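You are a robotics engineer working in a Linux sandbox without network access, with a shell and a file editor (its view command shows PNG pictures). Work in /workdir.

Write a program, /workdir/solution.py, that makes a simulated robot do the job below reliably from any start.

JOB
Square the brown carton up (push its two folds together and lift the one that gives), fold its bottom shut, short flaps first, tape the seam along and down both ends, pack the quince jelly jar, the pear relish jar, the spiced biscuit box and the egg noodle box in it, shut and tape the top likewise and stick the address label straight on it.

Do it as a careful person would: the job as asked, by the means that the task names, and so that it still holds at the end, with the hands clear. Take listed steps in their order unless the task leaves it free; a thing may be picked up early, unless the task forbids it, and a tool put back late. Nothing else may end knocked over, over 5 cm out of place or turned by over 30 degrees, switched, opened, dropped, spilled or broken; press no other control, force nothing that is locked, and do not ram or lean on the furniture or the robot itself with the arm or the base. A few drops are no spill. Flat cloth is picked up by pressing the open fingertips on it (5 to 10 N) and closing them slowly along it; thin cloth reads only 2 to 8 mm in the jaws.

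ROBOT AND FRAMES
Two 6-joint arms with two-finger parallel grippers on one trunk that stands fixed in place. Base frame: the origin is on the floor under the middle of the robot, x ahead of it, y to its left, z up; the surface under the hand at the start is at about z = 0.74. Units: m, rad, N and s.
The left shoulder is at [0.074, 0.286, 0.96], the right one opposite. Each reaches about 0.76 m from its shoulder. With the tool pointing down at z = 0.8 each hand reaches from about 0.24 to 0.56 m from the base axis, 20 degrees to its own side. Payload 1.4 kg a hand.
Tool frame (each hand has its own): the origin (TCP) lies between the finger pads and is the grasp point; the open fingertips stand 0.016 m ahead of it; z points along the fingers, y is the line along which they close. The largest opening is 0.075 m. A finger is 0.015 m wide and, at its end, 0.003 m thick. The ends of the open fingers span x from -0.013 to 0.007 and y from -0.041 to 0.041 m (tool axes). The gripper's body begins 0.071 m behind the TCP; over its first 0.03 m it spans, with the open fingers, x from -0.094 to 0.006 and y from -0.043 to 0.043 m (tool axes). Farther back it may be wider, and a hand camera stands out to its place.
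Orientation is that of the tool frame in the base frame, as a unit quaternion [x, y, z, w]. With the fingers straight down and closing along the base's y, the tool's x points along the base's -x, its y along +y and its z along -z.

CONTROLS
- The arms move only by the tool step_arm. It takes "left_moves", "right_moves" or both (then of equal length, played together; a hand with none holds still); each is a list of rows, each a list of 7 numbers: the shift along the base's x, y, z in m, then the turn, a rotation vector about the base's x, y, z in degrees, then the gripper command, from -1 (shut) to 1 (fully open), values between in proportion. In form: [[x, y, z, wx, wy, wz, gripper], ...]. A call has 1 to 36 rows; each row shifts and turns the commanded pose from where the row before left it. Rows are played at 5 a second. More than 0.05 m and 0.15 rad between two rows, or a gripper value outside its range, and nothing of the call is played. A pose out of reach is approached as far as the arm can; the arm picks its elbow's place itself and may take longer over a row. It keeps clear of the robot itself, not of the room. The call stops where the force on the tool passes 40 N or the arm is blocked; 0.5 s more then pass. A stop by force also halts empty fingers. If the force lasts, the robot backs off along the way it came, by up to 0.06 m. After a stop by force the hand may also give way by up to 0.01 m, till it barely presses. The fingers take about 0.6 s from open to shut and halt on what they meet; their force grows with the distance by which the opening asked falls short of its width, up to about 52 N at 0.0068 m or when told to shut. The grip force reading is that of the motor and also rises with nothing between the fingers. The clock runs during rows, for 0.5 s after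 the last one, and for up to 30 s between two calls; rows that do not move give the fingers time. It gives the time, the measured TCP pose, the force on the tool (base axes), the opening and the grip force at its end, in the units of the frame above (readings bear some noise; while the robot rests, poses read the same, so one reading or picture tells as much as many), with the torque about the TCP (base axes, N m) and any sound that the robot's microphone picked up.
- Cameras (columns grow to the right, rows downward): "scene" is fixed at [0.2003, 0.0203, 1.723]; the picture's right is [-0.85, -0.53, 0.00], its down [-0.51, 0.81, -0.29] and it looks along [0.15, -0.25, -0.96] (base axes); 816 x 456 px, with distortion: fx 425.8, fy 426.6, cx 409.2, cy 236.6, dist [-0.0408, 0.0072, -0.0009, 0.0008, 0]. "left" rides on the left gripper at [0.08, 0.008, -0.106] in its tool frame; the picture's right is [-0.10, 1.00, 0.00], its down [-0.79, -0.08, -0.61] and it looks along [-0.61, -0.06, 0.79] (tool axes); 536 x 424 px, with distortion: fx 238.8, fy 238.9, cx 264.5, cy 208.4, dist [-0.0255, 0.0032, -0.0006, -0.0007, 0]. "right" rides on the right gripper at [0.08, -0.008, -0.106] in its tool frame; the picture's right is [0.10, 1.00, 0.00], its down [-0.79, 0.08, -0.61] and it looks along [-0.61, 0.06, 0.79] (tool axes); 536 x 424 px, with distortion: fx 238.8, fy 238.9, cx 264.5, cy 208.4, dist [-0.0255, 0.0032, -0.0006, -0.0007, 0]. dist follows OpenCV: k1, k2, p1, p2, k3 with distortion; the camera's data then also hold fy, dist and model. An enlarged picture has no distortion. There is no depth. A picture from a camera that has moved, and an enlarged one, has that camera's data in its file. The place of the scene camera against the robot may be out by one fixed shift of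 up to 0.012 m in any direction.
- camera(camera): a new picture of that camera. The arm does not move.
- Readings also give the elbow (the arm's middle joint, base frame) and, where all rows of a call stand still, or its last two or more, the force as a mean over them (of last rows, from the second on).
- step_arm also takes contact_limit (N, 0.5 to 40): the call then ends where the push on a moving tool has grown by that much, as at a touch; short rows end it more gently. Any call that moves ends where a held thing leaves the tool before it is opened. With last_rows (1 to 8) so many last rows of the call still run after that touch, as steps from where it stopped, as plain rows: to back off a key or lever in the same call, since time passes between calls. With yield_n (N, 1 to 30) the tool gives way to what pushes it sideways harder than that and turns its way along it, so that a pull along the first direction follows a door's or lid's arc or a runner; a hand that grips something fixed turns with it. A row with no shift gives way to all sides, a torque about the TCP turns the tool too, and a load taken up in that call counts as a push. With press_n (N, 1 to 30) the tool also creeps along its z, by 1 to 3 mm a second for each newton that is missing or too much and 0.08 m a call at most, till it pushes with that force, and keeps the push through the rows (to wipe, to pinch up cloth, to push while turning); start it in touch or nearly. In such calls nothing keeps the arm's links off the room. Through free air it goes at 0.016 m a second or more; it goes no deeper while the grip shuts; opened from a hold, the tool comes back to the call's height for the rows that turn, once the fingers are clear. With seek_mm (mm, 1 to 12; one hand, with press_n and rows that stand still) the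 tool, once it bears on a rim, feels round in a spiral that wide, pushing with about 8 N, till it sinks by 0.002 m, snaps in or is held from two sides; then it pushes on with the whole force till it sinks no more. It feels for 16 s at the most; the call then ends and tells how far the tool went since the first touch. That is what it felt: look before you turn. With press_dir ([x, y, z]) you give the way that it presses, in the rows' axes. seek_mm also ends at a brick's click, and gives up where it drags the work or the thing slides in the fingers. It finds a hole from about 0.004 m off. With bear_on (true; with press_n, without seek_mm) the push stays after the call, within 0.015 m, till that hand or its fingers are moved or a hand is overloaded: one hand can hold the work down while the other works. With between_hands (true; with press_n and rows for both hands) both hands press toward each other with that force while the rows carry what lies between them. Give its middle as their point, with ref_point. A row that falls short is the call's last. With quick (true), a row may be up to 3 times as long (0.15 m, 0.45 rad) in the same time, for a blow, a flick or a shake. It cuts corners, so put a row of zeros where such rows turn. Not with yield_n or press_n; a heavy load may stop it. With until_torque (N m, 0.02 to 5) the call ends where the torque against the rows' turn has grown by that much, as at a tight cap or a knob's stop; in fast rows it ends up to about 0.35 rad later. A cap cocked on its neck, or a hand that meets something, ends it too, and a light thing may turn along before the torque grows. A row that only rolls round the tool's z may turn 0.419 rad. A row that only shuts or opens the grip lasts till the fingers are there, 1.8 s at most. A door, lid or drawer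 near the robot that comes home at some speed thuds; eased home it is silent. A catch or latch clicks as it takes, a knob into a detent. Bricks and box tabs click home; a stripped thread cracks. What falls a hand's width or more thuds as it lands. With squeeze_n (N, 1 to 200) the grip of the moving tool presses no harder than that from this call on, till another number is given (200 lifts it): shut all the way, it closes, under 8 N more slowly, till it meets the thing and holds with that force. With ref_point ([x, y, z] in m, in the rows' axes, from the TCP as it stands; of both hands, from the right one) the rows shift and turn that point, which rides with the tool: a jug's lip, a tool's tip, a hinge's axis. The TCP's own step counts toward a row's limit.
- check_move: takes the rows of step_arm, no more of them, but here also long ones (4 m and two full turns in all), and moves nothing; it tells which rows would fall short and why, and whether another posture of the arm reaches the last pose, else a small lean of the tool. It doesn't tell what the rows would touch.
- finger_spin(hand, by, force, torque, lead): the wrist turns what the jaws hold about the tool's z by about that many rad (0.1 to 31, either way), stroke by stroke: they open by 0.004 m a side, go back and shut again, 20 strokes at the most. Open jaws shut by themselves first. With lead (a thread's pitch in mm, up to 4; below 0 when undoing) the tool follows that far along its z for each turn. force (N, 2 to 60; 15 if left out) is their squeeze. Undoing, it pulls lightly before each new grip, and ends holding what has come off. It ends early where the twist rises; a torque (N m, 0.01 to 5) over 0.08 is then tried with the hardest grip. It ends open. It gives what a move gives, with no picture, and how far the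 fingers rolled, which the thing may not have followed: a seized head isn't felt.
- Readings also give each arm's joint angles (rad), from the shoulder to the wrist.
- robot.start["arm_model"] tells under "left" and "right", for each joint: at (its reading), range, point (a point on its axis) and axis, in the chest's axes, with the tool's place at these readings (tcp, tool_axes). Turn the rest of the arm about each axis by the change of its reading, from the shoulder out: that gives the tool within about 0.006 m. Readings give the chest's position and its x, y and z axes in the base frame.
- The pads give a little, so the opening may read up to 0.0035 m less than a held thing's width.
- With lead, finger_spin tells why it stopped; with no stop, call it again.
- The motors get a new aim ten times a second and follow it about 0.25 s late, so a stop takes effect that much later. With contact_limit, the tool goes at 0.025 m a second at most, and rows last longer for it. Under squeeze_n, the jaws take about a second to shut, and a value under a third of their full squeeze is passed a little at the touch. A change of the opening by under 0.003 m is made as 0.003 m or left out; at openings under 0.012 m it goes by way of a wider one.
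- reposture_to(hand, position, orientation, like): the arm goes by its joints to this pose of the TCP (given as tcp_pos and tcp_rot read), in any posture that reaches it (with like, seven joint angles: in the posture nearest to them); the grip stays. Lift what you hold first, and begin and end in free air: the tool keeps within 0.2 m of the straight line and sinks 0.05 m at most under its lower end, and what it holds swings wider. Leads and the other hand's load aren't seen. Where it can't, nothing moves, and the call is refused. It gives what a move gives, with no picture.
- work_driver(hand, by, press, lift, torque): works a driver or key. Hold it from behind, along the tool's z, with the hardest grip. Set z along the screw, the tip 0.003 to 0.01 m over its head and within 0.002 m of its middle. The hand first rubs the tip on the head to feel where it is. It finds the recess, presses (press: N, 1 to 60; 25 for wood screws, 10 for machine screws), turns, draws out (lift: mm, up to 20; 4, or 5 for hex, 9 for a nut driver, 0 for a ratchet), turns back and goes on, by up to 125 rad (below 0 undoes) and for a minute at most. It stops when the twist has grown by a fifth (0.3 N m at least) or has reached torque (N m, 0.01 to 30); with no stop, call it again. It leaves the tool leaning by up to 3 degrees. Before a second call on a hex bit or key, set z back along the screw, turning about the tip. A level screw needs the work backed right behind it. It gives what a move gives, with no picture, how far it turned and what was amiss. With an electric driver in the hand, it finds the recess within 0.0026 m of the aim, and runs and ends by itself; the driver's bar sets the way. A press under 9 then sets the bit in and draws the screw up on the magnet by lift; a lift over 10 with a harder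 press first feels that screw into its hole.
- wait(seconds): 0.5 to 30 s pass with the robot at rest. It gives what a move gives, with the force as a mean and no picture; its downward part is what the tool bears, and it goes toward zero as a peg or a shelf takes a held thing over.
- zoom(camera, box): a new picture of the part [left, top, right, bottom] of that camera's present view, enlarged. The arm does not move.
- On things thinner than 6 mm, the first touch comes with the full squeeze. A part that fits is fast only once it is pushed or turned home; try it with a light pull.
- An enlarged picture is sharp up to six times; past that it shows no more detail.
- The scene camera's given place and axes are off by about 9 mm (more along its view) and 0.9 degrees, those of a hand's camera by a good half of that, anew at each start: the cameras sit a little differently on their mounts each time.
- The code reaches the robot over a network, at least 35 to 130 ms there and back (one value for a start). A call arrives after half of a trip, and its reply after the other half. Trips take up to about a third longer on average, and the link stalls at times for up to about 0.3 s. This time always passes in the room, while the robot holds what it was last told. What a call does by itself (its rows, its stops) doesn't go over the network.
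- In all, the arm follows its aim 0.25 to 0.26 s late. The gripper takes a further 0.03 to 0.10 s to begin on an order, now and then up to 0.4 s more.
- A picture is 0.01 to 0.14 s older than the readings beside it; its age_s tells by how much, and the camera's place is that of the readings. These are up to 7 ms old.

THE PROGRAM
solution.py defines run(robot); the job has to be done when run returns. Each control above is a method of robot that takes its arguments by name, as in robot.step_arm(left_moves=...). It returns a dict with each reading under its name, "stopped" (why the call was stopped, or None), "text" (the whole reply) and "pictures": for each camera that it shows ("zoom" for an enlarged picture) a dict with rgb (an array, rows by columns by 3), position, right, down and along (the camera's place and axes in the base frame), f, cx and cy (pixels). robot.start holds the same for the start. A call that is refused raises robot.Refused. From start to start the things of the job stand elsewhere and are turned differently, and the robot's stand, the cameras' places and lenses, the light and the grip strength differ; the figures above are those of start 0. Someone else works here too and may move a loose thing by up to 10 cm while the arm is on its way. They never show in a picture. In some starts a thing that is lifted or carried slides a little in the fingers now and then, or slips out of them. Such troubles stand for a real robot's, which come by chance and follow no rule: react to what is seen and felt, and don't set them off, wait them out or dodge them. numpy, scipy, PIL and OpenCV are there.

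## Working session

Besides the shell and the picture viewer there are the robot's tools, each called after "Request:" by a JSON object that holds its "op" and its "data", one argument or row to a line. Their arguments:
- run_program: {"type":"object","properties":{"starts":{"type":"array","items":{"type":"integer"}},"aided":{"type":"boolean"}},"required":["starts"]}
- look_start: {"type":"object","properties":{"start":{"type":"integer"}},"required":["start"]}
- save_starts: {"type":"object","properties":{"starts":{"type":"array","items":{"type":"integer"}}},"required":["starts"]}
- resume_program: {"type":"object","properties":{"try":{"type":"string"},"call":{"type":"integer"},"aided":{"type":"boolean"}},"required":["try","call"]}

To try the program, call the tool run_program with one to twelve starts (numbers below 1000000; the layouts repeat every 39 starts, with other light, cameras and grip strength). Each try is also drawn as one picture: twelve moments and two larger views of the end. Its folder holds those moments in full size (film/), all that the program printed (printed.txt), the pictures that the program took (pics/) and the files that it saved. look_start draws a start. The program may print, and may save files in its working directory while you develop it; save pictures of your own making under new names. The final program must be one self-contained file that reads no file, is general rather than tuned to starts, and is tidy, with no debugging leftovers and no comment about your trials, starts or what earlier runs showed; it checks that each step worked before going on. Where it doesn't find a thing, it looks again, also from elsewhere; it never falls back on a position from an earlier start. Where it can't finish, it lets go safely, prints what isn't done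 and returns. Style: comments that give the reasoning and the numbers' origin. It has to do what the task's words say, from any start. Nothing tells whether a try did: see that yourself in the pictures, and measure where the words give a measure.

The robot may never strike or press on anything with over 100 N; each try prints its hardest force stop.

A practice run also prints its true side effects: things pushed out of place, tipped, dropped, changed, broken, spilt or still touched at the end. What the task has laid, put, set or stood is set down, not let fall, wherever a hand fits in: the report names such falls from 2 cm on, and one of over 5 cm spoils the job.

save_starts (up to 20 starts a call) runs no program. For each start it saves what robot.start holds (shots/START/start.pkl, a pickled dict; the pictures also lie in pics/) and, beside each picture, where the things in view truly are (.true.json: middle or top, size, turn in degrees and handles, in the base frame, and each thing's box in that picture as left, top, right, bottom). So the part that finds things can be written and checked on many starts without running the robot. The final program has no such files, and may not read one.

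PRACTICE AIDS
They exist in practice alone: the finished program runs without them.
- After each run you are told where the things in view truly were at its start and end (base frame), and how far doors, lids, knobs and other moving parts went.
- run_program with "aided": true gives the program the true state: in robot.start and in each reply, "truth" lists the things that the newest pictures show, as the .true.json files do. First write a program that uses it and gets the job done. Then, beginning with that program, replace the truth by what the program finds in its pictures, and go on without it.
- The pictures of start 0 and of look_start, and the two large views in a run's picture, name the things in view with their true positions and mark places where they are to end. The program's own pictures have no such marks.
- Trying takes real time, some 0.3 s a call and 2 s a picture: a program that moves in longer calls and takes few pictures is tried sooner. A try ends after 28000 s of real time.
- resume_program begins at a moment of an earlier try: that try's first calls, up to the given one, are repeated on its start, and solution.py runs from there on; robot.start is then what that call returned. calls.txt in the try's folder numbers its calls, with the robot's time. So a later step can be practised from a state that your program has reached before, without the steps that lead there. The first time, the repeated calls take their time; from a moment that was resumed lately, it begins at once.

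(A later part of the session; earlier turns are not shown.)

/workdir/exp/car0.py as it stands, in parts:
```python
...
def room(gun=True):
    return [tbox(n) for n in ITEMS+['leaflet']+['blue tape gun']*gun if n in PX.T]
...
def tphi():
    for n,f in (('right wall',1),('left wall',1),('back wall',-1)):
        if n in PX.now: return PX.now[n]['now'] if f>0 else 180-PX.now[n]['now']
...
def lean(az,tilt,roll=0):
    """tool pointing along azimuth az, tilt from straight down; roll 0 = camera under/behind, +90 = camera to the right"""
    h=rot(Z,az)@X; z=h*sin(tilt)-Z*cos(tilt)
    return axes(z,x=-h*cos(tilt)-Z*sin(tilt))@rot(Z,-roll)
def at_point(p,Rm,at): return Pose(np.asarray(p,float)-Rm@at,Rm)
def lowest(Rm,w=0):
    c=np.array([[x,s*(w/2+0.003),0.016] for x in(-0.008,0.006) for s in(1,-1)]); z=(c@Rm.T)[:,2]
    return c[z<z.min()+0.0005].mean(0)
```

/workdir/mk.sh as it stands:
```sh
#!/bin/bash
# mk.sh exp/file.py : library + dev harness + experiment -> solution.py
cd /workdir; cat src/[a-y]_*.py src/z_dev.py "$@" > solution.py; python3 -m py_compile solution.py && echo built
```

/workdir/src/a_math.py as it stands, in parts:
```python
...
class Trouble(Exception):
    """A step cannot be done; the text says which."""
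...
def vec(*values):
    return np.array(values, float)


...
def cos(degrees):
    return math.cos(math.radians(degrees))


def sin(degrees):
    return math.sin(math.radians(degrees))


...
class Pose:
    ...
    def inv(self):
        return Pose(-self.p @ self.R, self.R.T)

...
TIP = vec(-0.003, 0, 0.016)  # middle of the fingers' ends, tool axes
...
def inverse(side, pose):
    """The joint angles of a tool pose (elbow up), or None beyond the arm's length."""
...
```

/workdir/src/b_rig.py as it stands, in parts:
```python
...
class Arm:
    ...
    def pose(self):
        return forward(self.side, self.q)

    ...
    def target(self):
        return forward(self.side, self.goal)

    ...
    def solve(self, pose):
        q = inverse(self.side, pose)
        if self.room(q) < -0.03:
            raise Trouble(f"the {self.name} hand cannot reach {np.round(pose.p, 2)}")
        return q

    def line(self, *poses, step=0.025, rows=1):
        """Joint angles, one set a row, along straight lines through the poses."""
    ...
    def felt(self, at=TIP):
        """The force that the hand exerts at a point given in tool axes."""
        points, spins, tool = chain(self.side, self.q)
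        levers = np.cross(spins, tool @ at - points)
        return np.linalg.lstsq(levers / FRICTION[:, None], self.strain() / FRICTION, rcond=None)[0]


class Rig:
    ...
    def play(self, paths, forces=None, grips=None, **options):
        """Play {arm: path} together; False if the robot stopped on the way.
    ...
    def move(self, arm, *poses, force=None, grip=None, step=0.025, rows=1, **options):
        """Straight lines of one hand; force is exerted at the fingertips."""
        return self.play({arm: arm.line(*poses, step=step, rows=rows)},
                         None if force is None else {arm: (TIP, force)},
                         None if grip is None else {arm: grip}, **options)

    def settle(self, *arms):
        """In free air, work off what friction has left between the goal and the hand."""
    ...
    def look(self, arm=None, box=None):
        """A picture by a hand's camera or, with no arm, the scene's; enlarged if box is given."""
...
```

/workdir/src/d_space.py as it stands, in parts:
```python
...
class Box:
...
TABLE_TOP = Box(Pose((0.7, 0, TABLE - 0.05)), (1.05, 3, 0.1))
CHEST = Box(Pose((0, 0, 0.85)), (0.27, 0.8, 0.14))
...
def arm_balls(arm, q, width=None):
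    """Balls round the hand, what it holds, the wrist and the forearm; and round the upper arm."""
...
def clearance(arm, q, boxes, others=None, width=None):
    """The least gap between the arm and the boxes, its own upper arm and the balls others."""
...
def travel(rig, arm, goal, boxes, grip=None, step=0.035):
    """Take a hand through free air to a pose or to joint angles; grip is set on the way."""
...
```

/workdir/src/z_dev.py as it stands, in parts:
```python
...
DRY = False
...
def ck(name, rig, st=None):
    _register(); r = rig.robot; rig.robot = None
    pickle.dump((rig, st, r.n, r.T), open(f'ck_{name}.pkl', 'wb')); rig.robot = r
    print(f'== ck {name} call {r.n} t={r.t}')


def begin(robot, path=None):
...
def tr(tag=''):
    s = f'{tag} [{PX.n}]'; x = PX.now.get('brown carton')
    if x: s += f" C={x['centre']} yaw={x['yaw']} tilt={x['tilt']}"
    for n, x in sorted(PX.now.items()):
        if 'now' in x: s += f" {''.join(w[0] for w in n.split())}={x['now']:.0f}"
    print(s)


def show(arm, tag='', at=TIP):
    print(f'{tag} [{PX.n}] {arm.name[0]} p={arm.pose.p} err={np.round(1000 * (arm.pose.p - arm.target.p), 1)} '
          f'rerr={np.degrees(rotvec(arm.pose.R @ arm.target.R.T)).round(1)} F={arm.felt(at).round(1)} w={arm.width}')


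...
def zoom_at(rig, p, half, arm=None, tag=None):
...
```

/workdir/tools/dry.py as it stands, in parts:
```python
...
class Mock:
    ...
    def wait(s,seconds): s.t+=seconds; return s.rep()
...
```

```bash
cd /workdir && cat exp/car0.py exp/e11.py exp/e12.py exp/e13.py exp/e14.py exp/gun0.py exp/e8.py exp/e10.py; cat tools/dry.py tools/lib.py; ls tools view | head -150
```

```text
def tbox(name,grow=0):
    t=PX.T[name]; return Box(Pose(t['centre'],rot(Z,t['yaw'])),np.array(t['size'])+grow)
ITEMS=['quince jelly jar','pear relish jar','spiced biscuit box','egg noodle box','label feeder']
def room(gun=True):
    return [tbox(n) for n in ITEMS+['leaflet']+['blue tape gun']*gun if n in PX.T]
def tfresh(rig):
    rig.look(); return PX.T
def tphi():
    for n,f in (('right wall',1),('left wall',1),('back wall',-1)):
        if n in PX.now: return PX.now[n]['now'] if f>0 else 180-PX.now[n]['now']
def tcar():
    c=PX.T['brown carton']; return Pose(c['centre'],rot(Z,c['yaw']))
def tK():
    """front wall frame of the lying carton"""
    f=PX.T['front bottom flap']; e=-unit(f['axis']); a=cross(Z,e)
    return Pose(np.array(f['pivot'])+0.0505*a,np.column_stack([e,a,Z]))
def lean(az,tilt,roll=0):
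    """tool pointing along azimuth az, tilt from straight down; roll 0 = camera under/behind, +90 = camera to the right"""
    h=rot(Z,az)@X; z=h*sin(tilt)-Z*cos(tilt)
    return axes(z,x=-h*cos(tilt)-Z*sin(tilt))@rot(Z,-roll)
def at_point(p,Rm,at): return Pose(np.asarray(p,float)-Rm@at,Rm)
def lowest(Rm,w=0):
    c=np.array([[x,s*(w/2+0.003),0.016] for x in(-0.008,0.006) for s in(1,-1)]); z=(c@Rm.T)[:,2]
    return c[z<z.min()+0.0005].mean(0)
def run(robot):
    rig,st=begin(robot,'016_start28/ck_cal.pkl'); L,R=rig.arms
    K=tcar(); B=Pose((0.491,0.079,TABLE),rot(Z,-95))
    e=B.R[:,0]; a=B.R[:,1]
    edge=B@vec(0.105,0,0)
    K2=Pose(edge+0.097*e+((K.p-edge)@a-0.02)*a+0.002*Z,B.R)
    def hand(K,along,z):
        Rm=axes(-Z,x=-K.R[:,0]); p=K@vec(along,0,0); p[2]=z
        return Pose(p-Rm@vec(0.006,0,0.016),Rm)
    at=vec(0.006,0,0.012)
    T=hand(K,0.25,0.7435)
    print('clear',clearance(R,R.solve(T),room(),width=0.05))
    travel(rig,R,T+0.05*Z,room(),grip=0.05); rig.settle(R); rig.move(R,T,step=0.012); rig.settle(R); show(R)
    rig.move(R,hand(K,0.232,0.7435),step=0.008)
    rig.move(R,*[hand(K.toward(K2,s),0.232,0.7435) for s in (0.25,0.5,0.75,1)],step=0.008); show(R); rig.look(); tr('pushed')
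    def rep(tag):
        p=K2.inv()@(R.pose@vec(0.006,0,0.016)); rig.look(); print(tag,f'[{PX.n}] tip={p} F={R.felt(at).round(1)} phi={tphi()} tilt={PX.now.get("brown carton",{}).get("tilt")}'); return p
    def push(along,z,F,rows=3):
        rig.play({R:R.line(hand(K2,along,z),rows=rows)},{R:(at,-F*e)})
    push(0.232,0.7435,5); p=rep('5N'); zoom_at(rig,K2@vec(0.07,0,0),0.17,tag='a'); ck('atboard',rig,K2)
    x0=0.232 if DRY else p[0]
    for z,F in ((0.755,5),(0.77,5),(0.77,7),(0.77,9),(0.77,12),(0.77,15)):
        push(x0,z,F); p=rep(f'z={z} F={F}')
        if p[0]<x0-0.006: break
    zoom_at(rig,K2@vec(0.07,0,0),0.17,tag='b')
    phi0=max(20,math.degrees(math.acos(min(1,(p[0]-0.097)/0.135))))
    for phi in (45,70,90,106):
        if phi<phi0: continue
        push(0.095+0.135*cos(phi)+0.005,0.743+0.135*sin(phi)-0.015,1,rows=5); rep(f'phi {phi}')
    zoom_at(rig,K2@vec(0.07,0,0),0.17,tag='c')
    for phi in (80,60,40):
        push(0.095+0.135*cos(phi)+0.005,0.743+0.135*sin(phi)-0.015,0,rows=4)
    rig.move(R,R.target+0.02*e+0.1*Z); rep('free'); rig.robot.wait(seconds=10); rep('later'); tr()
    ck('open',rig,K2)
def run(robot):
    rig,K2=begin(robot,'021_start28/ck_atboard.pkl'); L,R=rig.arms
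    rig.look(); K=tK() if not DRY else K2; e,a=K.R[:,0],K.R[:,1]; print(K.p,heading(e))
    at=vec(0.006,0,0.012); T0=R.pose; c0=T0@vec(0.006,0,0.016); print('tip',K.inv()@c0)
    best=None
    for az in (-10,-25,-40):
      for roll in (90,-90):
        Rm=lean(heading(a)+az,48,roll); p=K@vec(0.015,-0.1185-0.012,0); p[2]=0.741
        T=at_point(p,Rm,lowest(Rm)); q=inverse(-1,T)
        if L.room(q)>0:
            c=clearance(L,q,room()+[CHEST],np.vstack(arm_balls(R,R.goal)),width=0); pass
            if best is None or c>best[0]: best=c,T,lowest(Rm)
    _,T,low=best
    travel(rig,L,T+0.04*Z,room(),grip=0); rig.settle(L); rig.move(L,T+0.002*Z,step=0.01); rig.settle(L); show(L)
    rig.play({L:L.line(T+0.011*a,rows=5)},{L:(low,-1.5*Z)}); print(K.inv()@(L.pose@low))
    rig.play({L:L.line(T+0.011*a,rows=3)},{L:(low,3*a-3*Z)}); print(K.inv()@(L.pose@low),L.felt(low).round(1))
    ck('clamp',rig,(K,T0))
    def rep(tag):
        p=K.inv()@(R.pose@vec(0.006,0,0.016)); rig.look(); print(tag,f'[{PX.n}] tip={p} F={R.felt(at).round(1)} phi={tphi()} tilt={PX.now.get("brown carton",{}).get("tilt")}'); return p
    def arc(phi,F,rows=4,back=0):
        d=0.135*(cos(phi)-cos(2))*e+(0.135*(sin(phi)-sin(2))-0.012*min(1,max(0,phi-30)/30))*Z+back*e
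        rig.play({R:R.line(Pose(T0.p+d,R.target.R),rows=rows)},{R:(at,-F*e)})
    for phi,F in ((2,8),(8,8),(15,8),(22,8),(30,7),(38,5),(45,3)):
        arc(phi,F); rep(f'phi {phi}')
    zoom_at(rig,K@vec(0.07,0,0),0.17,tag='b'); ck('half',rig,(K,T0))
    if not DRY and tphi()<20: return
    for top,hold in ((60,0),(75,0),(90,0),(108,0),(108,15)):
        for phi in range(45,top,15): arc(phi,1,2)
        arc(top,1); rep(f'top {top}')
        if hold: rig.robot.wait(seconds=hold)
        for phi in range(top-15,44,-15): arc(phi,0,2)
        arc(40,0,3,0.02); rep('  rest')
    rig.move(R,R.target+0.1*Z); rig.move(L,L.target-0.02*a+0.04*Z); tr()
    ck('open',rig,K)
def run(robot):
    rig,(K,T0)=begin(robot,'023_start28/ck_half.pkl'); L,R=rig.arms
    e,a=K.R[:,0],K.R[:,1]; at=vec(0.006,0,0.012)
    rig.move(L,L.target-0.04*a+0.03*Z); rig.move(L,L.target+0.1*Z)
    rig.look(); K=K if DRY else tK(); K.p[2]=0.742; e,a=K.R[:,0],K.R[:,1]; print(K.p,heading(e))
    Rm=axes(-Z,x=-e)
    def rep(tag):
        p=K.inv()@(R.pose@vec(0.006,0,0.016)); rig.look(); print(tag,f'[{PX.n}] tip={p} F={R.felt(at).round(1)} phi={tphi()} tilt={PX.now.get("brown carton",{}).get("tilt")}'); return p
    def P(phi,back=0): return at_point(K@vec(0.095+0.135*cos(phi)+0.0035*sin(phi)+back,0,0.0015+0.135*sin(phi)-0.008),Rm,vec(0.006,0,0.016))
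    def arc(p0,p1,F):
        rig.play({R:R.line(*[P(p) for p in np.linspace(p0,p1,2+abs(p1-p0)//8)[1:]],step=0.015)+[R.solve(P(p1))]*2},{R:(at,-F*e)})
    now=40
    for top,hold in ((60,0),(90,0),(90,20),(108,0)):
        arc(now,top,1.5); rep(f'top {top}')
        if hold: rig.robot.wait(seconds=hold); rep('held')
        arc(top,12,0); rep('  rest'); now=12
    arc(12,91,1.5); rep('square'); ck('square',rig,K)
    # back bottom flap by the left hand
    Rl=lean(heading(a)-8,68,-90)
    def F(psi,r=0.05,off=0): return at_point(K@vec(-0.03,-0.0505-r*cos(psi)-(0.006+off)*sin(psi),0.1385-r*sin(psi)+(0.006+off)*cos(psi)),Rl,TIP)
    travel(rig,L,F(0,off=0.03),room()+[Box(K+0.068*Z,(0.2,0.24,0.14))]); rig.settle(L)
    for top in (45,90,130):
        rig.move(L,*[F(p) for p in range(0,top+1,15 if top<100 else 13)],step=0.012); rig.look(); tr(f'flap {top}'); print(L.felt().round(1))
        if top==130: zoom_at(rig,K@vec(0,-0.05,0.1),0.17,tag='f')
        rig.move(L,*[F(p) for p in range(top,-1,-15)],F(0,off=0.02),step=0.015); rig.look(); tr('  rest')
    ck('flap',rig,K)
def run(robot):
    rig,K=begin(robot,'024_start28/ck_square.pkl'); L,R=rig.arms
    rig.look(); K=K if DRY else tK(); K.p[2]=0.742; e,a=K.R[:,0],K.R[:,1]; print(K.p,heading(e))
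    at=vec(0.006,0,0.012)
    for i in range(2):
        d=0.135*cos(90 if DRY else tphi()); rig.play({R:R.line(R.target-d*e,rows=4)},{R:(at,-1.5*e)}); rig.look(); print(tphi(),R.felt(at).round(1),K.inv()@(R.pose@vec(0.006,0,0.016)))
    Rl=lean(-60,48,90); low=lowest(Rl); T=at_point(K@vec(-0.045,-0.01,0.141),Rl,low)
    car=Box(K+0.068*Z,(0.2,0.24,0.14))
    travel(rig,L,T+0.03*Z,room()+[car]); rig.settle(L); rig.move(L,T,step=0.01); rig.play({L:[L.goal]*3},{L:(low,-6*Z-1.2*e)})
    rig.move(R,R.target+0.03*e,step=0.01); rig.move(R,R.target+0.05*Z); rig.look(); tr('held'); print(L.felt(low).round(1))
    ck('held',rig,K)
    K=K if DRY else tK(); K.p[2]=0.742; e,a=K.R[:,0],K.R[:,1]
    Rr=lean(heading(a)+52,66,90); c=vec(0.006,0,0.016)
    def n(psi): return -e*cos(psi)+a*sin(psi)
    def F(psi,off=0,r=0.055): return at_point(K@vec(0.095,-0.0465,0.06)+r*(-a*cos(psi)-e*sin(psi))-(0.0035+off)*n(psi),Rr,c)
    travel(rig,R,F(0,0.025),room()+[car],grip=0); rig.settle(R); show(R)
    def fold(p0,p1,f):
        ps=np.linspace(p0,p1,2+abs(p1-p0)//8); ps=np.r_[ps,p1,p1]
        rig.play({R:[R.solve(F(p)) for p in ps]},{R:[(c,f*n(p)) for p in ps]})
    rig.move(R,F(0),step=0.01)
    for top in (45,90,115):
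        fold(0,top,2); rig.look(); tr(f'flap {top}'); print(R.felt(c).round(1),L.felt(low).round(1))
        if top==115: zoom_at(rig,K@vec(0,-0.05,0.1),0.17,tag='f'); ck('in',rig,K)
        fold(top,0,0); rig.look(); tr('  rest')
    fold(0,115,2); rig.move(L,L.target+0.04*Z,step=0.01); rig.look(); tr('L off'); fold(115,0,0); rig.look(); tr('R off'); rig.robot.wait(seconds=10);  rig.look(); tr('later')
    ck('flap',rig,K)
ROLLER=vec(0.143,-0.052,0)
GUNW=5.7
def gwork(d,th):
    u=-d*cos(th)-Z*sin(th); v=-d*sin(th)+Z*cos(th)
    return np.column_stack([u,v,cross(u,v)])
def ggrasp(al,sg,u0=-0.06,w0=0): return Pose((u0,-0.0175,w0),axes(vec(sin(al),0,-cos(al)),x=sg*vec(cos(al),0,sin(al))))
def gunpose():
    g=PX.T['blue tape gun']; return Pose(g['centre'],rot(Z,g['yaw']))
def shut(rig,arm,to,rows):
    rig.play({arm:[arm.goal]*rows},grips={arm:to})
def run(robot):
    rig,st=begin(robot,'016_start28/ck_cal.pkl'); L,R=rig.arms
    G=gunpose()
    sil=[]
    cam=(rig.scene_error@rig.scene).p
    p=vec(0.42,0.0,1.05); view=unit(p-cam); z=rot(Z,60)@X; z=unit(z-view*(view@z))
    for g in (0.075,0):
      for roll in (-90,0,90):
        T=Pose(p,axes(z,x=view)@rot(Z,roll)); jgo(rig,R,T,grip=g); rig.settle(R); show(R)
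        sil.append((zoom_at(rig,p-0.11*z,0.16,tag='sil'),R.pose,g))
    jgo(rig,R,Pose((0.35,-0.45,0.95),DOWN),grip=0.05)
    _register(); pickle.dump(sil,open('sil.pkl','wb'))
    gr=ggrasp(0,-1,-0.065,-0.002); T=G@gr
    rig.move(R,T+0.1*Z); rig.move(R,T+0.05*Z); rig.settle(R); rig.move(R,T,step=0.015); rig.settle(R); show(R); keep(rig.look(R),'gun')
    shut(rig,R,0.02,6); shut(rig,R,0,2); show(R,'shut'); print(tg('blue tape gun'))
    R.carried=[(gr.inv()@vec(0.0,0,0),-GUNW*Z)]
    rig.move(R,T+0.04*Z,step=0.01); show(R,'lift'); print(tg('blue tape gun'),R.strain())
    c=G@vec(0.03,0.01,0); G2=G.turned(rot(Z,35-heading(G.R[:,0])),c)-0.04*X+0.015*Y; T=G2@gr
    rig.move(R,T+0.04*Z); show(R); print(R.strain()); rig.move(R,T,step=0.008); R.carried=[]; shut(rig,R,0,2); show(R,'down'); shut(rig,R,0.05,6); rig.move(R,T+0.07*Z); keep(rig.look(R),'gun'); print(tg('blue tape gun'),G2.p)
    G2=G2 if DRY else gunpose(); gr=ggrasp(0,1,-0.065,-0.002); T=G2@gr
    jgo(rig,R,T+0.07*Z); rig.settle(R); rig.move(R,T,step=0.015); rig.settle(R); keep(rig.look(R),'gun')
    shut(rig,R,0.02,6); shut(rig,R,0,2); show(R,'shut'); print(tg('blue tape gun'))
    R.carried=[(gr.inv()@vec(0.0,0,0),-GUNW*Z)]
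    rig.move(R,T+0.07*Z,step=0.015); show(R,'lift'); print(tg('blue tape gun'),R.strain())
    W=Pose((0.47,-0.3,0.85),gwork(Y,90))@Pose(-ROLLER)
    jgo(rig,R,W@gr); rig.settle(R); show(R,'up'); print(tg('blue tape gun'),W.p,R.strain())
    ck('gun',rig,gr)
    for th in (45,0,-0.1):
        W=Pose((0.47,-0.3,0.9),gwork(Y,th))@Pose(-ROLLER)
        jgo(rig,R,W@gr); rig.settle(R); show(R,'th'); print(tg('blue tape gun'),W.p,R.strain())
    zoom_at(rig,W@ROLLER,0.08,tag='head')
def run(robot):
    rig,gr=begin(robot,'017_start28/ck_gun.pkl'); L,R=rig.arms
    gr=ggrasp(0,1,-0.048,-0.002); at=gr.inv()@ROLLER
    R.carried=[(gr.inv()@vec(0.005,0,0),-5.2*Z)]
    def P(p,th): return Pose(p,gwork(Y,th))@Pose(-ROLLER)@gr
    def go(p,th,F=None,step=0.01,**kw):
        path=[];T0=R.target@gr.inv(); p0=T0@ROLLER; th0=math.degrees(math.atan2(-T0.R[2,0],-T0.R[1,0]))
        n=int(max(norm(p-p0)/step,abs(th-th0)/(step*300)))+1
        for k in range(1,n+1): path.append(R.solve(P(p0+(p-p0)*k/n,th0+(th-th0)*k/n)))
        rig.play({R:path},None if F is None else {R:(at,np.array(F,float))},**kw)
        print(f'[{PX.n}] th={th} want={p} roller={R.pose@at} F={R.felt(at).round(1)}')
    a=vec(0.515,-0.29,0.752)
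    go(a+0.08*Z,45,step=0.025); rig.settle(R)
    go(a+0.02*Z,45); go(a,45); go(a,45,[0,0,-9]); zoom_at(rig,a,0.1,tag='a')
    go(a+0.03*Y,45,[0,0,-9]); zoom_at(rig,a,0.1,tag='b')
    go(a+0.08*Y,45,[0,0,-9]); go(a+0.12*Y,45,[0,0,-9]); zoom_at(rig,a+0.06*Y,0.12,tag='c')
    ck('laid',rig,gr)
    for th in (80,95,109):
        go(a+0.12*Y,th,[0,0,-9]); zoom_at(rig,a+0.1*Y,0.1,tag=f'th{th}')
    go(a+0.14*Y,109,[0,0,-9])
    go(a+0.16*Y+0.06*Z,105,[0,0,0]); zoom_at(rig,a+0.1*Y,0.14,tag='up')
"""dry.py [start] : run solution.py against a kinematic mock (catches typos and reach errors)"""
import sys,pickle,runpy,os,copy,re,json,glob,numpy as np
exec(open('/workdir/tools/lib.py').read())
class Mock:
    class Refused(Exception): pass
    def __init__(s,n,ck):
        s.start=pickle.load(open(f'/workdir/shots/{n}/start.pkl','rb')); s.t=0; s.rows=0
        T={}
        for f in glob.glob(f'/workdir/shots/{n}/pics/*.true.json'):
            for x in json.load(open(f))['things']: T[x['name']]=x
        s.truth=s.start['truth']=list(T.values())
        s.pose={h:Pose(s.start[h+'_tcp_pos'],Rotation.from_quat(s.start[h+'_tcp_rot']).as_matrix()) for h in('left','right')}; s.g={'left':1,'right':1}
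        if ck:
            import types; m=sys.modules.setdefault('sol',types.ModuleType('sol')); m.__getattr__=lambda k: globals().get(k) or type(k,(),{})
            rig,_,_,T=pickle.load(open('/workdir/runs/'+ck,'rb')); del sys.modules['sol']
            s.pose={a.name:a.aim for a in rig.arms}; s.start['time_s']=s.t=1
            s.truth=s.start['truth']=list(T.values())
    def rep(s,**k):
        r=dict(s.start); r.update(stopped=None,text='',time_s=round(s.t,1),truth=s.truth)
        for h,sd in(('left',-1),('right',1)):
            q=inverse(sd,s.pose[h]); r[h+'_joint angles']=np.insert(q,2,0).tolist(); r[h+'_tcp_pos']=s.pose[h].p.tolist(); r[h+'_tcp_rot']=Rotation.from_matrix(s.pose[h].R).as_quat().tolist(); r[h+'_gripper_width']=(s.g[h]+1)*0.0375
        r.update(k); return r
    def step_arm(s,**kw):
        for h in('left','right'):
            for r in kw.get(h+'_moves',[]):
                assert norm(r[:3])<=0.05 and norm(np.radians(r[3:6]))<=0.15 and abs(r[6])<=1
                s.pose[h]=Pose(s.pose[h].p+r[:3],turn(np.radians(r[3:6]))@s.pose[h].R); s.g[h]=r[6]
        s.t+=0.5+0.2*max(len(kw.get(h+'_moves',[])) for h in('left','right')); return s.rep()
    def wait(s,seconds): s.t+=seconds; return s.rep()
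    def check_move(s,**kw): return s.rep(text='every row is in reach')
    def camera(s,camera): return s.rep(pictures={camera:s.start['pictures'][camera]})
    def zoom(s,camera,box): return s.rep(pictures={'zoom':s.start['pictures'][camera]})
src=open('/workdir/solution.py').read()
m=re.findall(r"begin\(robot, *'([^']+)'",src); ck=m[-1] if m else None
n=int(re.search(r'start(\d+)',ck).group(1))%39 if ck else int(sys.argv[1])
os.makedirs('/tmp/dry',exist_ok=True); os.chdir('/tmp/dry')
g=runpy.run_path('/workdir/solution.py'); mk=Mock(n,ck); G=g['run'].__globals__; G['DRY']=True
if not ck:
    def nocal(rig):
        rig.play({arm: G['joint_line'](arm.side, arm.goal, G['PARKED']) for arm in rig.arms}); return []
    G['calibrate']=nocal
import io,contextlib
buf=io.StringIO()
try:
    with contextlib.redirect_stdout(buf if '-v' not in sys.argv else sys.stdout): g['run'](mk)
    print('dry run ok, robot time',round(mk.t))
except Exception:
    import traceback; print(buf.getvalue()[-600:]); print(traceback.format_exc()[-900:])
import glob,sys,pickle,json,time,os
for _f in sorted(glob.glob('/workdir/src/[a-y]_*.py')): exec(compile(open(_f).read(),_f,'exec'))
np.set_printoptions(precision=4,suppress=True,linewidth=170)
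import types
_m=sys.modules.setdefault('sol',types.ModuleType('sol')); _m.__getattr__=lambda k,_g=globals(): _g[k] if k in _g else type(k,(),{})
tools:
ba.py
ba2.py
ba3.py
dry.py
fitbody.py
fitk.py
fk.py
gunsearch.py
lib.py
mont.py
t_cal.py

view:
a.jpg
b.jpg
full.pkl
```

View /workdir/start0/pics/000_scene.png

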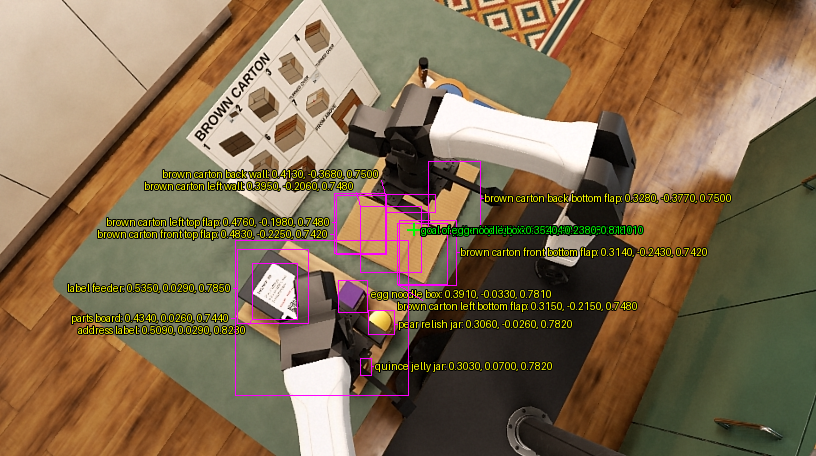

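```bash
cd /workdir && python3 - <<'E'
import json,glob
T={}
for f in glob.glob('shots/28/pics/*.true.json'):
    j=json.load(open(f))
    print(f,[k for k in j])
    for x in j['things']: T[x['name']+str(x.get('centre'))]=x
for k,x in T.items():
    print({a:b for a,b in x.items() if a not in('box',)})
E
ls runs/024_start28 runs/024_start28/film | head -60; cat runs/024_start28/printed.txt
```

```text
shots/28/pics/000_scene.true.json ['time_s', 'things']
shots/28/pics/000_right.true.json ['time_s', 'things']
shots/28/pics/000_left.true.json ['time_s', 'things']
{'name': 'quince jelly jar', 'centre': [0.365, 0.137, 0.782], 'size': [0.051, 0.051, 0.068], 'yaw': -95.0, 'tilt': 0, 'foot_top_z': [0.748, 0.816]}
{'name': 'brown carton inside', 'top': [0.434, -0.153, 0.811], 'size': [0.178, 0.123], 'yaw': -115.0}
{'name': 'pear relish jar', 'centre': [0.358, 0.042, 0.782], 'size': [0.051, 0.051, 0.068], 'yaw': -95.0, 'tilt': 0, 'foot_top_z': [0.748, 0.816]}
{'name': 'spiced biscuit box', 'centre': [0.45, 0.135, 0.776], 'size': [0.075, 0.048, 0.056], 'yaw': -95.0, 'tilt': 0, 'foot_top_z': [0.748, 0.804]}
{'name': 'egg noodle box', 'centre': [0.442, 0.025, 0.781], 'size': [0.06, 0.044, 0.066], 'yaw': -95.0, 'tilt': 0, 'foot_top_z': [0.748, 0.814]}
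{'name': 'address label', 'centre': [0.566, 0.073, 0.823], 'size': [0.076, 0.114, 0.0], 'yaw': -95.0, 'tilt': 0, 'foot_top_z': [0.822, 0.824]}
{'name': 'brown carton back bottom flap', 'centre': [0.342, -0.259, 0.75], 'handles': [[0.305, -0.276, 0.75]], 'moves': 'turns', 'axis': [-0.42, -0.91, 0.0], 'pivot': [0.373, -0.273, 0.75], 'now': 0.0, 'shut_open': [90.0, 0.0]}
{'name': 'brown carton back wall', 'centre': [0.419, -0.294, 0.75], 'moves': 'turns', 'axis': [-0.91, 0.42, 0.0], 'pivot': [0.379, -0.381, 0.748], 'now': 178.0, 'shut_open': [90.0, 0.0]}
{'name': 'brown carton front bottom flap', 'centre': [0.398, -0.136, 0.742], 'handles': [[0.387, -0.097, 0.742]], 'moves': 'turns', 'axis': [0.42, 0.91, 0.0], 'pivot': [0.429, -0.15, 0.742], 'now': 0.0, 'shut_open': [90.0, 0.0]}
{'name': 'brown carton left bottom flap', 'centre': [0.413, -0.113, 0.748], 'handles': [[0.38, -0.121, 0.749]], 'moves': 'turns', 'axis': [-0.42, -0.91, 0.03], 'pivot': [0.444, -0.127, 0.748], 'now': 0.0, 'shut_open': [90.0, 0.0]}
{'name': 'brown carton left wall', 'centre': [0.486, -0.146, 0.748], 'moves': 'turns', 'axis': [-0.91, 0.42, 0.0], 'pivot': [0.458, -0.208, 0.749], 'now': 2.0, 'shut_open': [90.0, 0.0]}
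{'name': 'brown carton back top flap', 'centre': [0.496, -0.33, 0.75], 'handles': [[0.52, -0.34, 0.75]], 'moves': 'turns', 'axis': [0.42, 0.91, 0.0], 'pivot': [0.465, -0.315, 0.75], 'now': 0.0, 'shut_open': [90.0, 0.0]}
{'name': 'brown carton front top flap', 'centre': [0.552, -0.207, 0.742], 'handles': [[0.576, -0.218, 0.742]], 'moves': 'turns', 'axis': [-0.42, -0.91, 0.0], 'pivot': [0.521, -0.193, 0.742], 'now': 0.0, 'shut_open': [90.0, 0.0]}
{'name': 'brown carton left top flap', 'centre': [0.56, -0.18, 0.748], 'handles': [[0.584, -0.191, 0.748]], 'moves': 'turns', 'axis': [0.42, 0.91, -0.03], 'pivot': [0.529, -0.166, 0.748], 'now': 0.0, 'shut_open': [90.0, 0.0]}
{'name': 'blue tape gun', 'centre': [0.475, -0.551, 0.777], 'size': [0.307, 0.125, 0.058], 'yaw': -11.0, 'tilt': 0, 'foot_top_z': [0.748, 0.806], 'handles': [[0.38, -0.551, 0.777]]}
{'name': 'parts board', 'centre': [0.491, 0.079, 0.744], 'size': [0.21, 0.33, 0.008], 'yaw': -95.0, 'tilt': 0, 'foot_top_z': [0.74, 0.748]}
runs/024_start28:
calls.txt
ck_flap.pkl
ck_square.pkl
film
film.png
k110_f.jpg
pics
printed.txt
solution.py

runs/024_start28/film:
00_78s.png
01_93s.png
02_110s.png
03_112s.png
04_121s.png
05_132s.png
06_158s.png
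07_170s.png
08_185s.png
09_187s.png
10_197s.png
11_200s.png
[ 0.4961 -0.1226  0.742 ] -97.48088617952368
top 60 [77] tip=[0.1857 0.0106 0.1142] F=[ 0.1  4.9 -2. ] phi=57.3 tilt=1
  rest [79] tip=[0.2411 0.0101 0.0206] F=[-0.9  2.1  1.5] phi=9.2 tilt=1
top 90 [81] tip=[0.0984 0.0079 0.1335] F=[-0.4  1.8 -0.6] phi=96.1 tilt=1
  rest [83] tip=[0.2406 0.0088 0.0195] F=[-0.7  2.   1.3] phi=9.9 tilt=1
top 90 [85] tip=[0.0981 0.0074 0.1334] F=[-0.3  1.7 -0.7] phi=96.1 tilt=1
held [87] tip=[0.0981 0.0074 0.1334] F=[-0.3  1.7 -0.7] phi=96.8 tilt=1
  rest [89] tip=[0.2402 0.0086 0.0196] F=[-0.7  1.9  1.2] phi=9.9 tilt=1
top 108 [91] tip=[0.0539 0.0058 0.1233] F=[-0.7  0.9  0.6] phi=115.5 tilt=2
  rest [93] tip=[0.24   0.0084 0.0193] F=[-1.   1.8  1.7] phi=9.8 tilt=1
square [95] tip=[0.092  0.0064 0.1327] F=[-0.7  0.8 -0. ] phi=98.8 tilt=1
== ck square call 95 t=175.3
flap 45 [101] C=[0.5, -0.12, 0.744] yaw=-95.0 tilt=1 bbf=6 btf=0 bw=81 fbf=-0 lbf=0 lw=99 rbf=0 rtf=0 rw=99
[ 3.4 -1.4 -3.7]
  rest [103] C=[0.5, -0.12, 0.744] yaw=-95.0 tilt=1 bbf=2 btf=0 bw=81 fbf=0 lbf=0 lw=99 rbf=0 rtf=0 rw=99
flap 90 [105] C=[0.51, -0.121, 0.744] yaw=-96.0 tilt=1 bbf=3 btf=0 bw=81 fbf=0 lbf=0 lw=99 rbf=0 rtf=0 rw=99
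[ 5.7 -2.  -6.4]
  rest [107] C=[0.506, -0.12, 0.745] yaw=-95.0 tilt=2 bbf=2 btf=0 bw=80 fbf=2 lbf=0 lw=100 rbf=0 rtf=0 rw=100
flap 130 [109] C=[0.555, -0.125, 0.744] yaw=-94.0 tilt=1 bbf=5 btf=0 bw=80 fbf=1 lbf=0 lw=100 rbf=0 rtf=0 rw=100
[ 4.1 -0.9 -5. ]
  rest [112] bbf=1 btf=0 bw=80 fbf=1 lbf=1 ltf=0 lw=100 rbf=0 rtf=0 rw=100
== ck flap call 112 t=199.6
```

```bash
cd /workdir && cat >> exp/car0.py <<'E'
def other(rig,arm): return rig.left if arm is rig.right else rig.right
def best_of(rig,arm,cands,boxes,width=None,want=0.012,mate=True):
    """cands: (key, poses). returns key, poses with best joint room / clearance"""
    o=other(rig,arm); ob=np.vstack(arm_balls(o,o.goal)) if mate else None; best=None
    for key,poses in cands:
        qs=[inverse(arm.side,p) for p in poses]; r=min(arm.room(q) for q in qs)
        if r<0: continue
        c=min(clearance(arm,q,boxes,ob,width) for q in qs); s=min(r/0.15,1)+min(c/want,1)*2+0.05*r+c
        if best is None or s>best[0]: best=s,key,poses,r,c
    if best is None: raise Trouble('no candidate')
    print('best',best[1],'room %.2f clear %.3f'%best[3:]); return best[1],best[2]
E
cat > exp/e14.py <<'E'
def run(robot):
    rig,K=begin(robot,'024_start28/ck_square.pkl'); L,R=rig.arms
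    e,a=K.R[:,0],K.R[:,1]; at=vec(0.006,0,0.012)
    rig.look()
    for i in range(2):
        d=0.135*cos(90 if DRY else tphi()); rig.play({R:R.line(R.target-d*e,rows=4)},{R:(at,-1.5*e)}); rig.look(); print(tphi(),R.felt(at).round(1),K.inv()@(R.pose@vec(0.006,0,0.016)))
    K=K+e*((K.inv()@(R.pose@vec(0.006,0,0.016)))[0]-0.0985)
    Rl=lean(-60,48,90); low=lowest(Rl); T=at_point(K@vec(-0.045,-0.01,0.141),Rl,low)
    car=Box(K+0.068*Z,(0.2,0.24,0.14))
    travel(rig,L,T+0.03*Z,room()+[car]); rig.settle(L); rig.move(L,T,step=0.01); rig.play({L:[L.goal]*3},{L:(low,-6*Z)})
    rig.move(R,R.target+0.03*e,step=0.01); rig.move(R,R.target+0.05*Z); rig.look(); tr('held'); print(L.felt(low).round(1),K.inv()@(L.pose@low))
    ck('held',rig,K)
    def n(psi): return -e*cos(psi)+a*sin(psi)
    def F(Rr,psi,off=0,r=0.055):
        c=np.array([[x,y,0.016] for x in(-0.008,0.006) for y in(-0.003,0.003)]); c=c[((c@Rr.T)@n(psi)).argmax()]
        return at_point(K@vec(0.095,-0.0465,0.06)+r*(-a*cos(psi)-e*sin(psi))-(0.0035+off)*n(psi),Rr,c)
    walls=[Box(K+0.137*Z,(0.19,0.238,0.004)),TABLE_TOP,CHEST]
    key,_=best_of(rig,R,[((az,t,ro),[F(lean(az,t,ro),p,o) for p,o in((0,0.025),(45,0),(90,0),(100,0))]) for az in range(30,91,10) for t in (55,65,75,85) for ro in(90,-90)],walls,0)
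    Rr=lean(*key)
    travel(rig,R,F(Rr,0,0.025),room()+[car],grip=0); rig.settle(R); show(R)
    def fold(p0,p1,f):
        ps=np.linspace(p0,p1,2+abs(p1-p0)//8); ps=np.r_[ps,p1,p1]
        rig.play({R:[R.solve(F(Rr,p)) for p in ps]},{R:[(TIP,f*n(p)) for p in ps]})
    rig.move(R,F(Rr,0),step=0.01)
    for top in (45,75,100):
        fold(0,top,0); rig.look(); tr(f'flap {top}'); print(R.felt().round(1),L.felt(low).round(1),np.round(1000*(R.pose.p-R.target.p),1))
        if top==100: zoom_at(rig,K@vec(0,-0.05,0.1),0.17,tag='f'); ck('in',rig,K)
        fold(top,0,0); rig.look(); tr('  rest')
    fold(0,100,1); rig.look(); tr('again'); rig.move(L,L.target+0.04*Z,step=0.01); rig.look(); tr('L off'); fold(100,0,0); rig.look(); tr('R off'); rig.robot.wait(seconds=10);  rig.look(); tr('later')
    ck('flap',rig,K)
E
./mk.sh exp/car0.py exp/e14.py && python3 tools/dry.py -v | grep -E "best|dry|Error|Trouble"
```

```text
built
best (70, 75, -90) room 0.20 clear 0.024
dry run ok, robot time 66
```

Request:
{"op": "resume_program", "data": {
  "try": "runs/024_start28",
  "call": 95,
  "aided": true
}}

```text
start 28: the program ran to its end; ended at 250 s after 41 calls; force stops 0; side effects: parcel board left was pushed out of place; parcel back bottom is still touched; picture: runs/025_start28/film.png
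truly, at the start (base frame, m): quince jelly jar middle [0.365, 0.137, 0.782], turned -95.0 degrees; brown carton inside top [0.434, -0.153, 0.811], turned -115.0 degrees; pear relish jar middle [0.358, 0.042, 0.782], turned -95.0 degrees; spiced biscuit box middle [0.45, 0.135, 0.776], turned -95.0 degrees; egg noodle box middle [0.442, 0.025, 0.781], turned -95.0 degrees; address label middle [0.566, 0.073, 0.823], turned -95.0 degrees; brown carton back bottom flap middle [0.342, -0.259, 0.75], turned to 0.0 degrees (shut 90.0, open 0.0); brown carton back wall middle [0.419, -0.294, 0.75], turned to 178.0 degrees (shut 90.0, open 0.0); brown carton front bottom flap middle [0.398, -0.136, 0.742], turned to 0.0 degrees (shut 90.0, open 0.0); brown carton left bottom flap middle [0.413, -0.113, 0.748], turned to 0.0 degrees (shut 90.0, open 0.0); brown carton left wall middle [0.486, -0.146, 0.748], turned to 2.0 degrees (shut 90.0, open 0.0); brown carton back top flap middle [0.496, -0.33, 0.75], turned to 0.0 degrees (shut 90.0, open 0.0); brown carton front top flap middle [0.552, -0.207, 0.742], turned to 0.0 degrees (shut 90.0, open 0.0); brown carton left top flap middle [0.56, -0.18, 0.748], turned to 0.0 degrees (shut 90.0, open 0.0); blue tape gun middle [0.475, -0.551, 0.777], turned -11.0 degrees; parts board middle [0.491, 0.079, 0.744], turned -95.0 degrees
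truly, at the end (base frame, m): brown carton middle [0.548, -0.041, 0.742], turned -98.0 degrees; quince jelly jar middle [0.407, 0.224, 0.782], turned -95.0 degrees; brown carton inside top [0.504, -0.035, 0.811], turned -98.0 degrees; pear relish jar middle [0.398, 0.129, 0.782], turned -95.0 degrees; spiced biscuit box middle [0.492, 0.22, 0.776], turned -95.0 degrees; egg noodle box middle [0.482, 0.111, 0.781], turned -95.0 degrees; address label middle [0.607, 0.157, 0.823], turned -96.0 degrees; brown carton right bottom flap middle [0.446, -0.185, 0.772], turned to 0.2 degrees (shut 90.0, open 0.0); brown carton back bottom flap middle [0.447, -0.149, 0.805], turned to 1.2 degrees (shut 90.0, open 0.0); brown carton right wall middle [0.526, -0.196, 0.772], turned to 26.3 degrees (shut 90.0, open 0.0); brown carton back wall middle [0.531, -0.161, 0.805], turned to 153.7 degrees (shut 90.0, open 0.0); brown carton left bottom flap middle [0.473, 0.005, 0.775], turned to 0.7 degrees (shut 90.0, open 0.0); brown carton left wall middle [0.553, -0.007, 0.775], turned to 26.3 degrees (shut 90.0, open 0.0); brown carton front bottom flap middle [0.464, -0.03, 0.742], turned to 0.4 degrees (shut 90.0, open 0.0); brown carton back top flap middle [0.616, -0.173, 0.805], turned to 0.0 degrees (shut 90.0, open 0.0); brown carton left top flap middle [0.634, -0.018, 0.775], turned to 0.0 degrees (shut 90.0, open 0.0)
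truly, parts that move: brown carton back bottom flap turns from 90 (shut) to 0 (open) degrees: 0 at the start, 0 to 2.6 on the way, 1.2 at the end; brown carton back wall turns from 90 (shut) to 0 (open) degrees: 178 at the start, 64.5 to 178 on the way, 153.7 at the end; brown carton front bottom flap turns from 90 (shut) to 0 (open) degrees: 0 at the start, -1.6 to 0.8 on the way, 0.4 at the end; brown carton left bottom flap turns from 90 (shut) to 0 (open) degrees: 0 at the start, 0 to 0.8 on the way, 0.7 at the end; brown carton left wall turns from 90 (shut) to 0 (open) degrees: 2 at the start, 2 to 98.8 on the way, 26.3 at the end; brown carton back top flap turns from 90 (shut) to 0 (open) degrees: 0 at the start, 0 to 0 on the way, 0 at the end; brown carton front top flap turns from 90 (shut) to 0 (open) degrees: 0 at the start, 0 to 0.4 on the way, 0.4 at the end; brown carton left top flap turns from 90 (shut) to 0 (open) degrees: 0 at the start, 0 to 0 on the way, 0 at the end
90.3 [-0.5  0.2 -1. ] [0.1097 0.0068 0.1342]
90.3 [-0.6  0.1 -0.8] [0.1096 0.0068 0.1342]
held [110] C=[0.5, -0.12, 0.743] yaw=-95.0 tilt=1 bbf=0 btf=0 bw=132 fbf=-0 lbf=0 ltf=0 lw=48 rbf=0 rtf=0 rw=48
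[-0.9  1.  -1.1] [-0.0548 -0.0217  0.1086]
== ck held call 110 t=196.8
best (70, 75, -90) room 0.20 clear 0.024
 [114] r p=[ 0.3789 -0.2627  0.8048] err=[ 0.9 -2.6  0.3] rerr=[-0.5 -1.  -0.3] F=[-0.6  1.4 -0. ] w=0.0
flap 45 [117] C=[0.503, -0.067, 0.744] yaw=-102.0 tilt=1 bbf=2 btf=0 bw=158 fbf=1 ftf=0 lbf=1 ltf=0 lw=22 rbf=-0 rw=22
[ 1.6  7.6 -3.1] [-1.1  1.2 -0.7] [-2.  -9.3  7. ]
  rest [119] C=[0.498, -0.068, 0.744] yaw=-104.0 tilt=1 bbf=1 bw=157 fbf=1 ftf=0 lbf=1 ltf=0 lw=23 rbf=-0 rtf=0 rw=23
flap 75 [121] C=[0.52, -0.05, 0.744] yaw=-99.0 tilt=2 bbf=1 btf=0 bw=155 fbf=1 ftf=0 lbf=1 ltf=0 lw=25 rbf=-0 rw=25
[ 4.   7.9 -2.6] [-1.   1.1 -0.7] [-9.7 -7.9  9. ]
  rest [123] C=[0.511, -0.054, 0.742] yaw=-102.0 tilt=0 bbf=1 btf=0 bw=156 fbf=0 ftf=0 lbf=1 ltf=0 lw=24 rbf=-0 rw=24
flap 100 [125] C=[0.534, -0.041, 0.744] yaw=-96.0 tilt=1 bbf=0 btf=0 bw=156 fbf=0 ftf=0 lbf=1 ltf=0 lw=24 rbf=1 rtf=0 rw=24
[ 7.   6.8 -3.1] [-1.   1.3 -0.4] [-23.5  -1.8  12.8]
== ck in call 126 t=225.4
  rest [128] C=[0.527, -0.044, 0.742] yaw=-99.0 tilt=0 bbf=1 btf=0 bw=154 fbf=0 ftf=0 lbf=1 ltf=0 lw=26 rbf=0 rtf=0 rw=26
again [130] C=[0.558, -0.041, 0.744] yaw=-93.0 tilt=1 bbf=0 btf=0 bw=156 fbf=0 ftf=0 lbf=1 ltf=0 lw=24 rbf=0 rtf=0 rw=24
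L off [132] C=[0.558, -0.04, 0.744] yaw=-93.0 tilt=1 bbf=0 btf=0 bw=156 fbf=0 ftf=0 lbf=1 ltf=0 lw=24 rbf=0 rtf=0 rw=24
R off [134] C=[0.548, -0.041, 0.742] yaw=-98.0 tilt=0 bbf=1 btf=0 bw=154 fbf=0 lbf=1 ltf=0 lw=26 rbf=0 rtf=0 rw=26
later [136] C=[0.548, -0.041, 0.742] yaw=-98.0 tilt=0 bbf=1 btf=0 bw=154 fbf=0 lbf=1 ltf=0 lw=26 rbf=0 rtf=0 rw=26
== ck flap call 136 t=249.8
```

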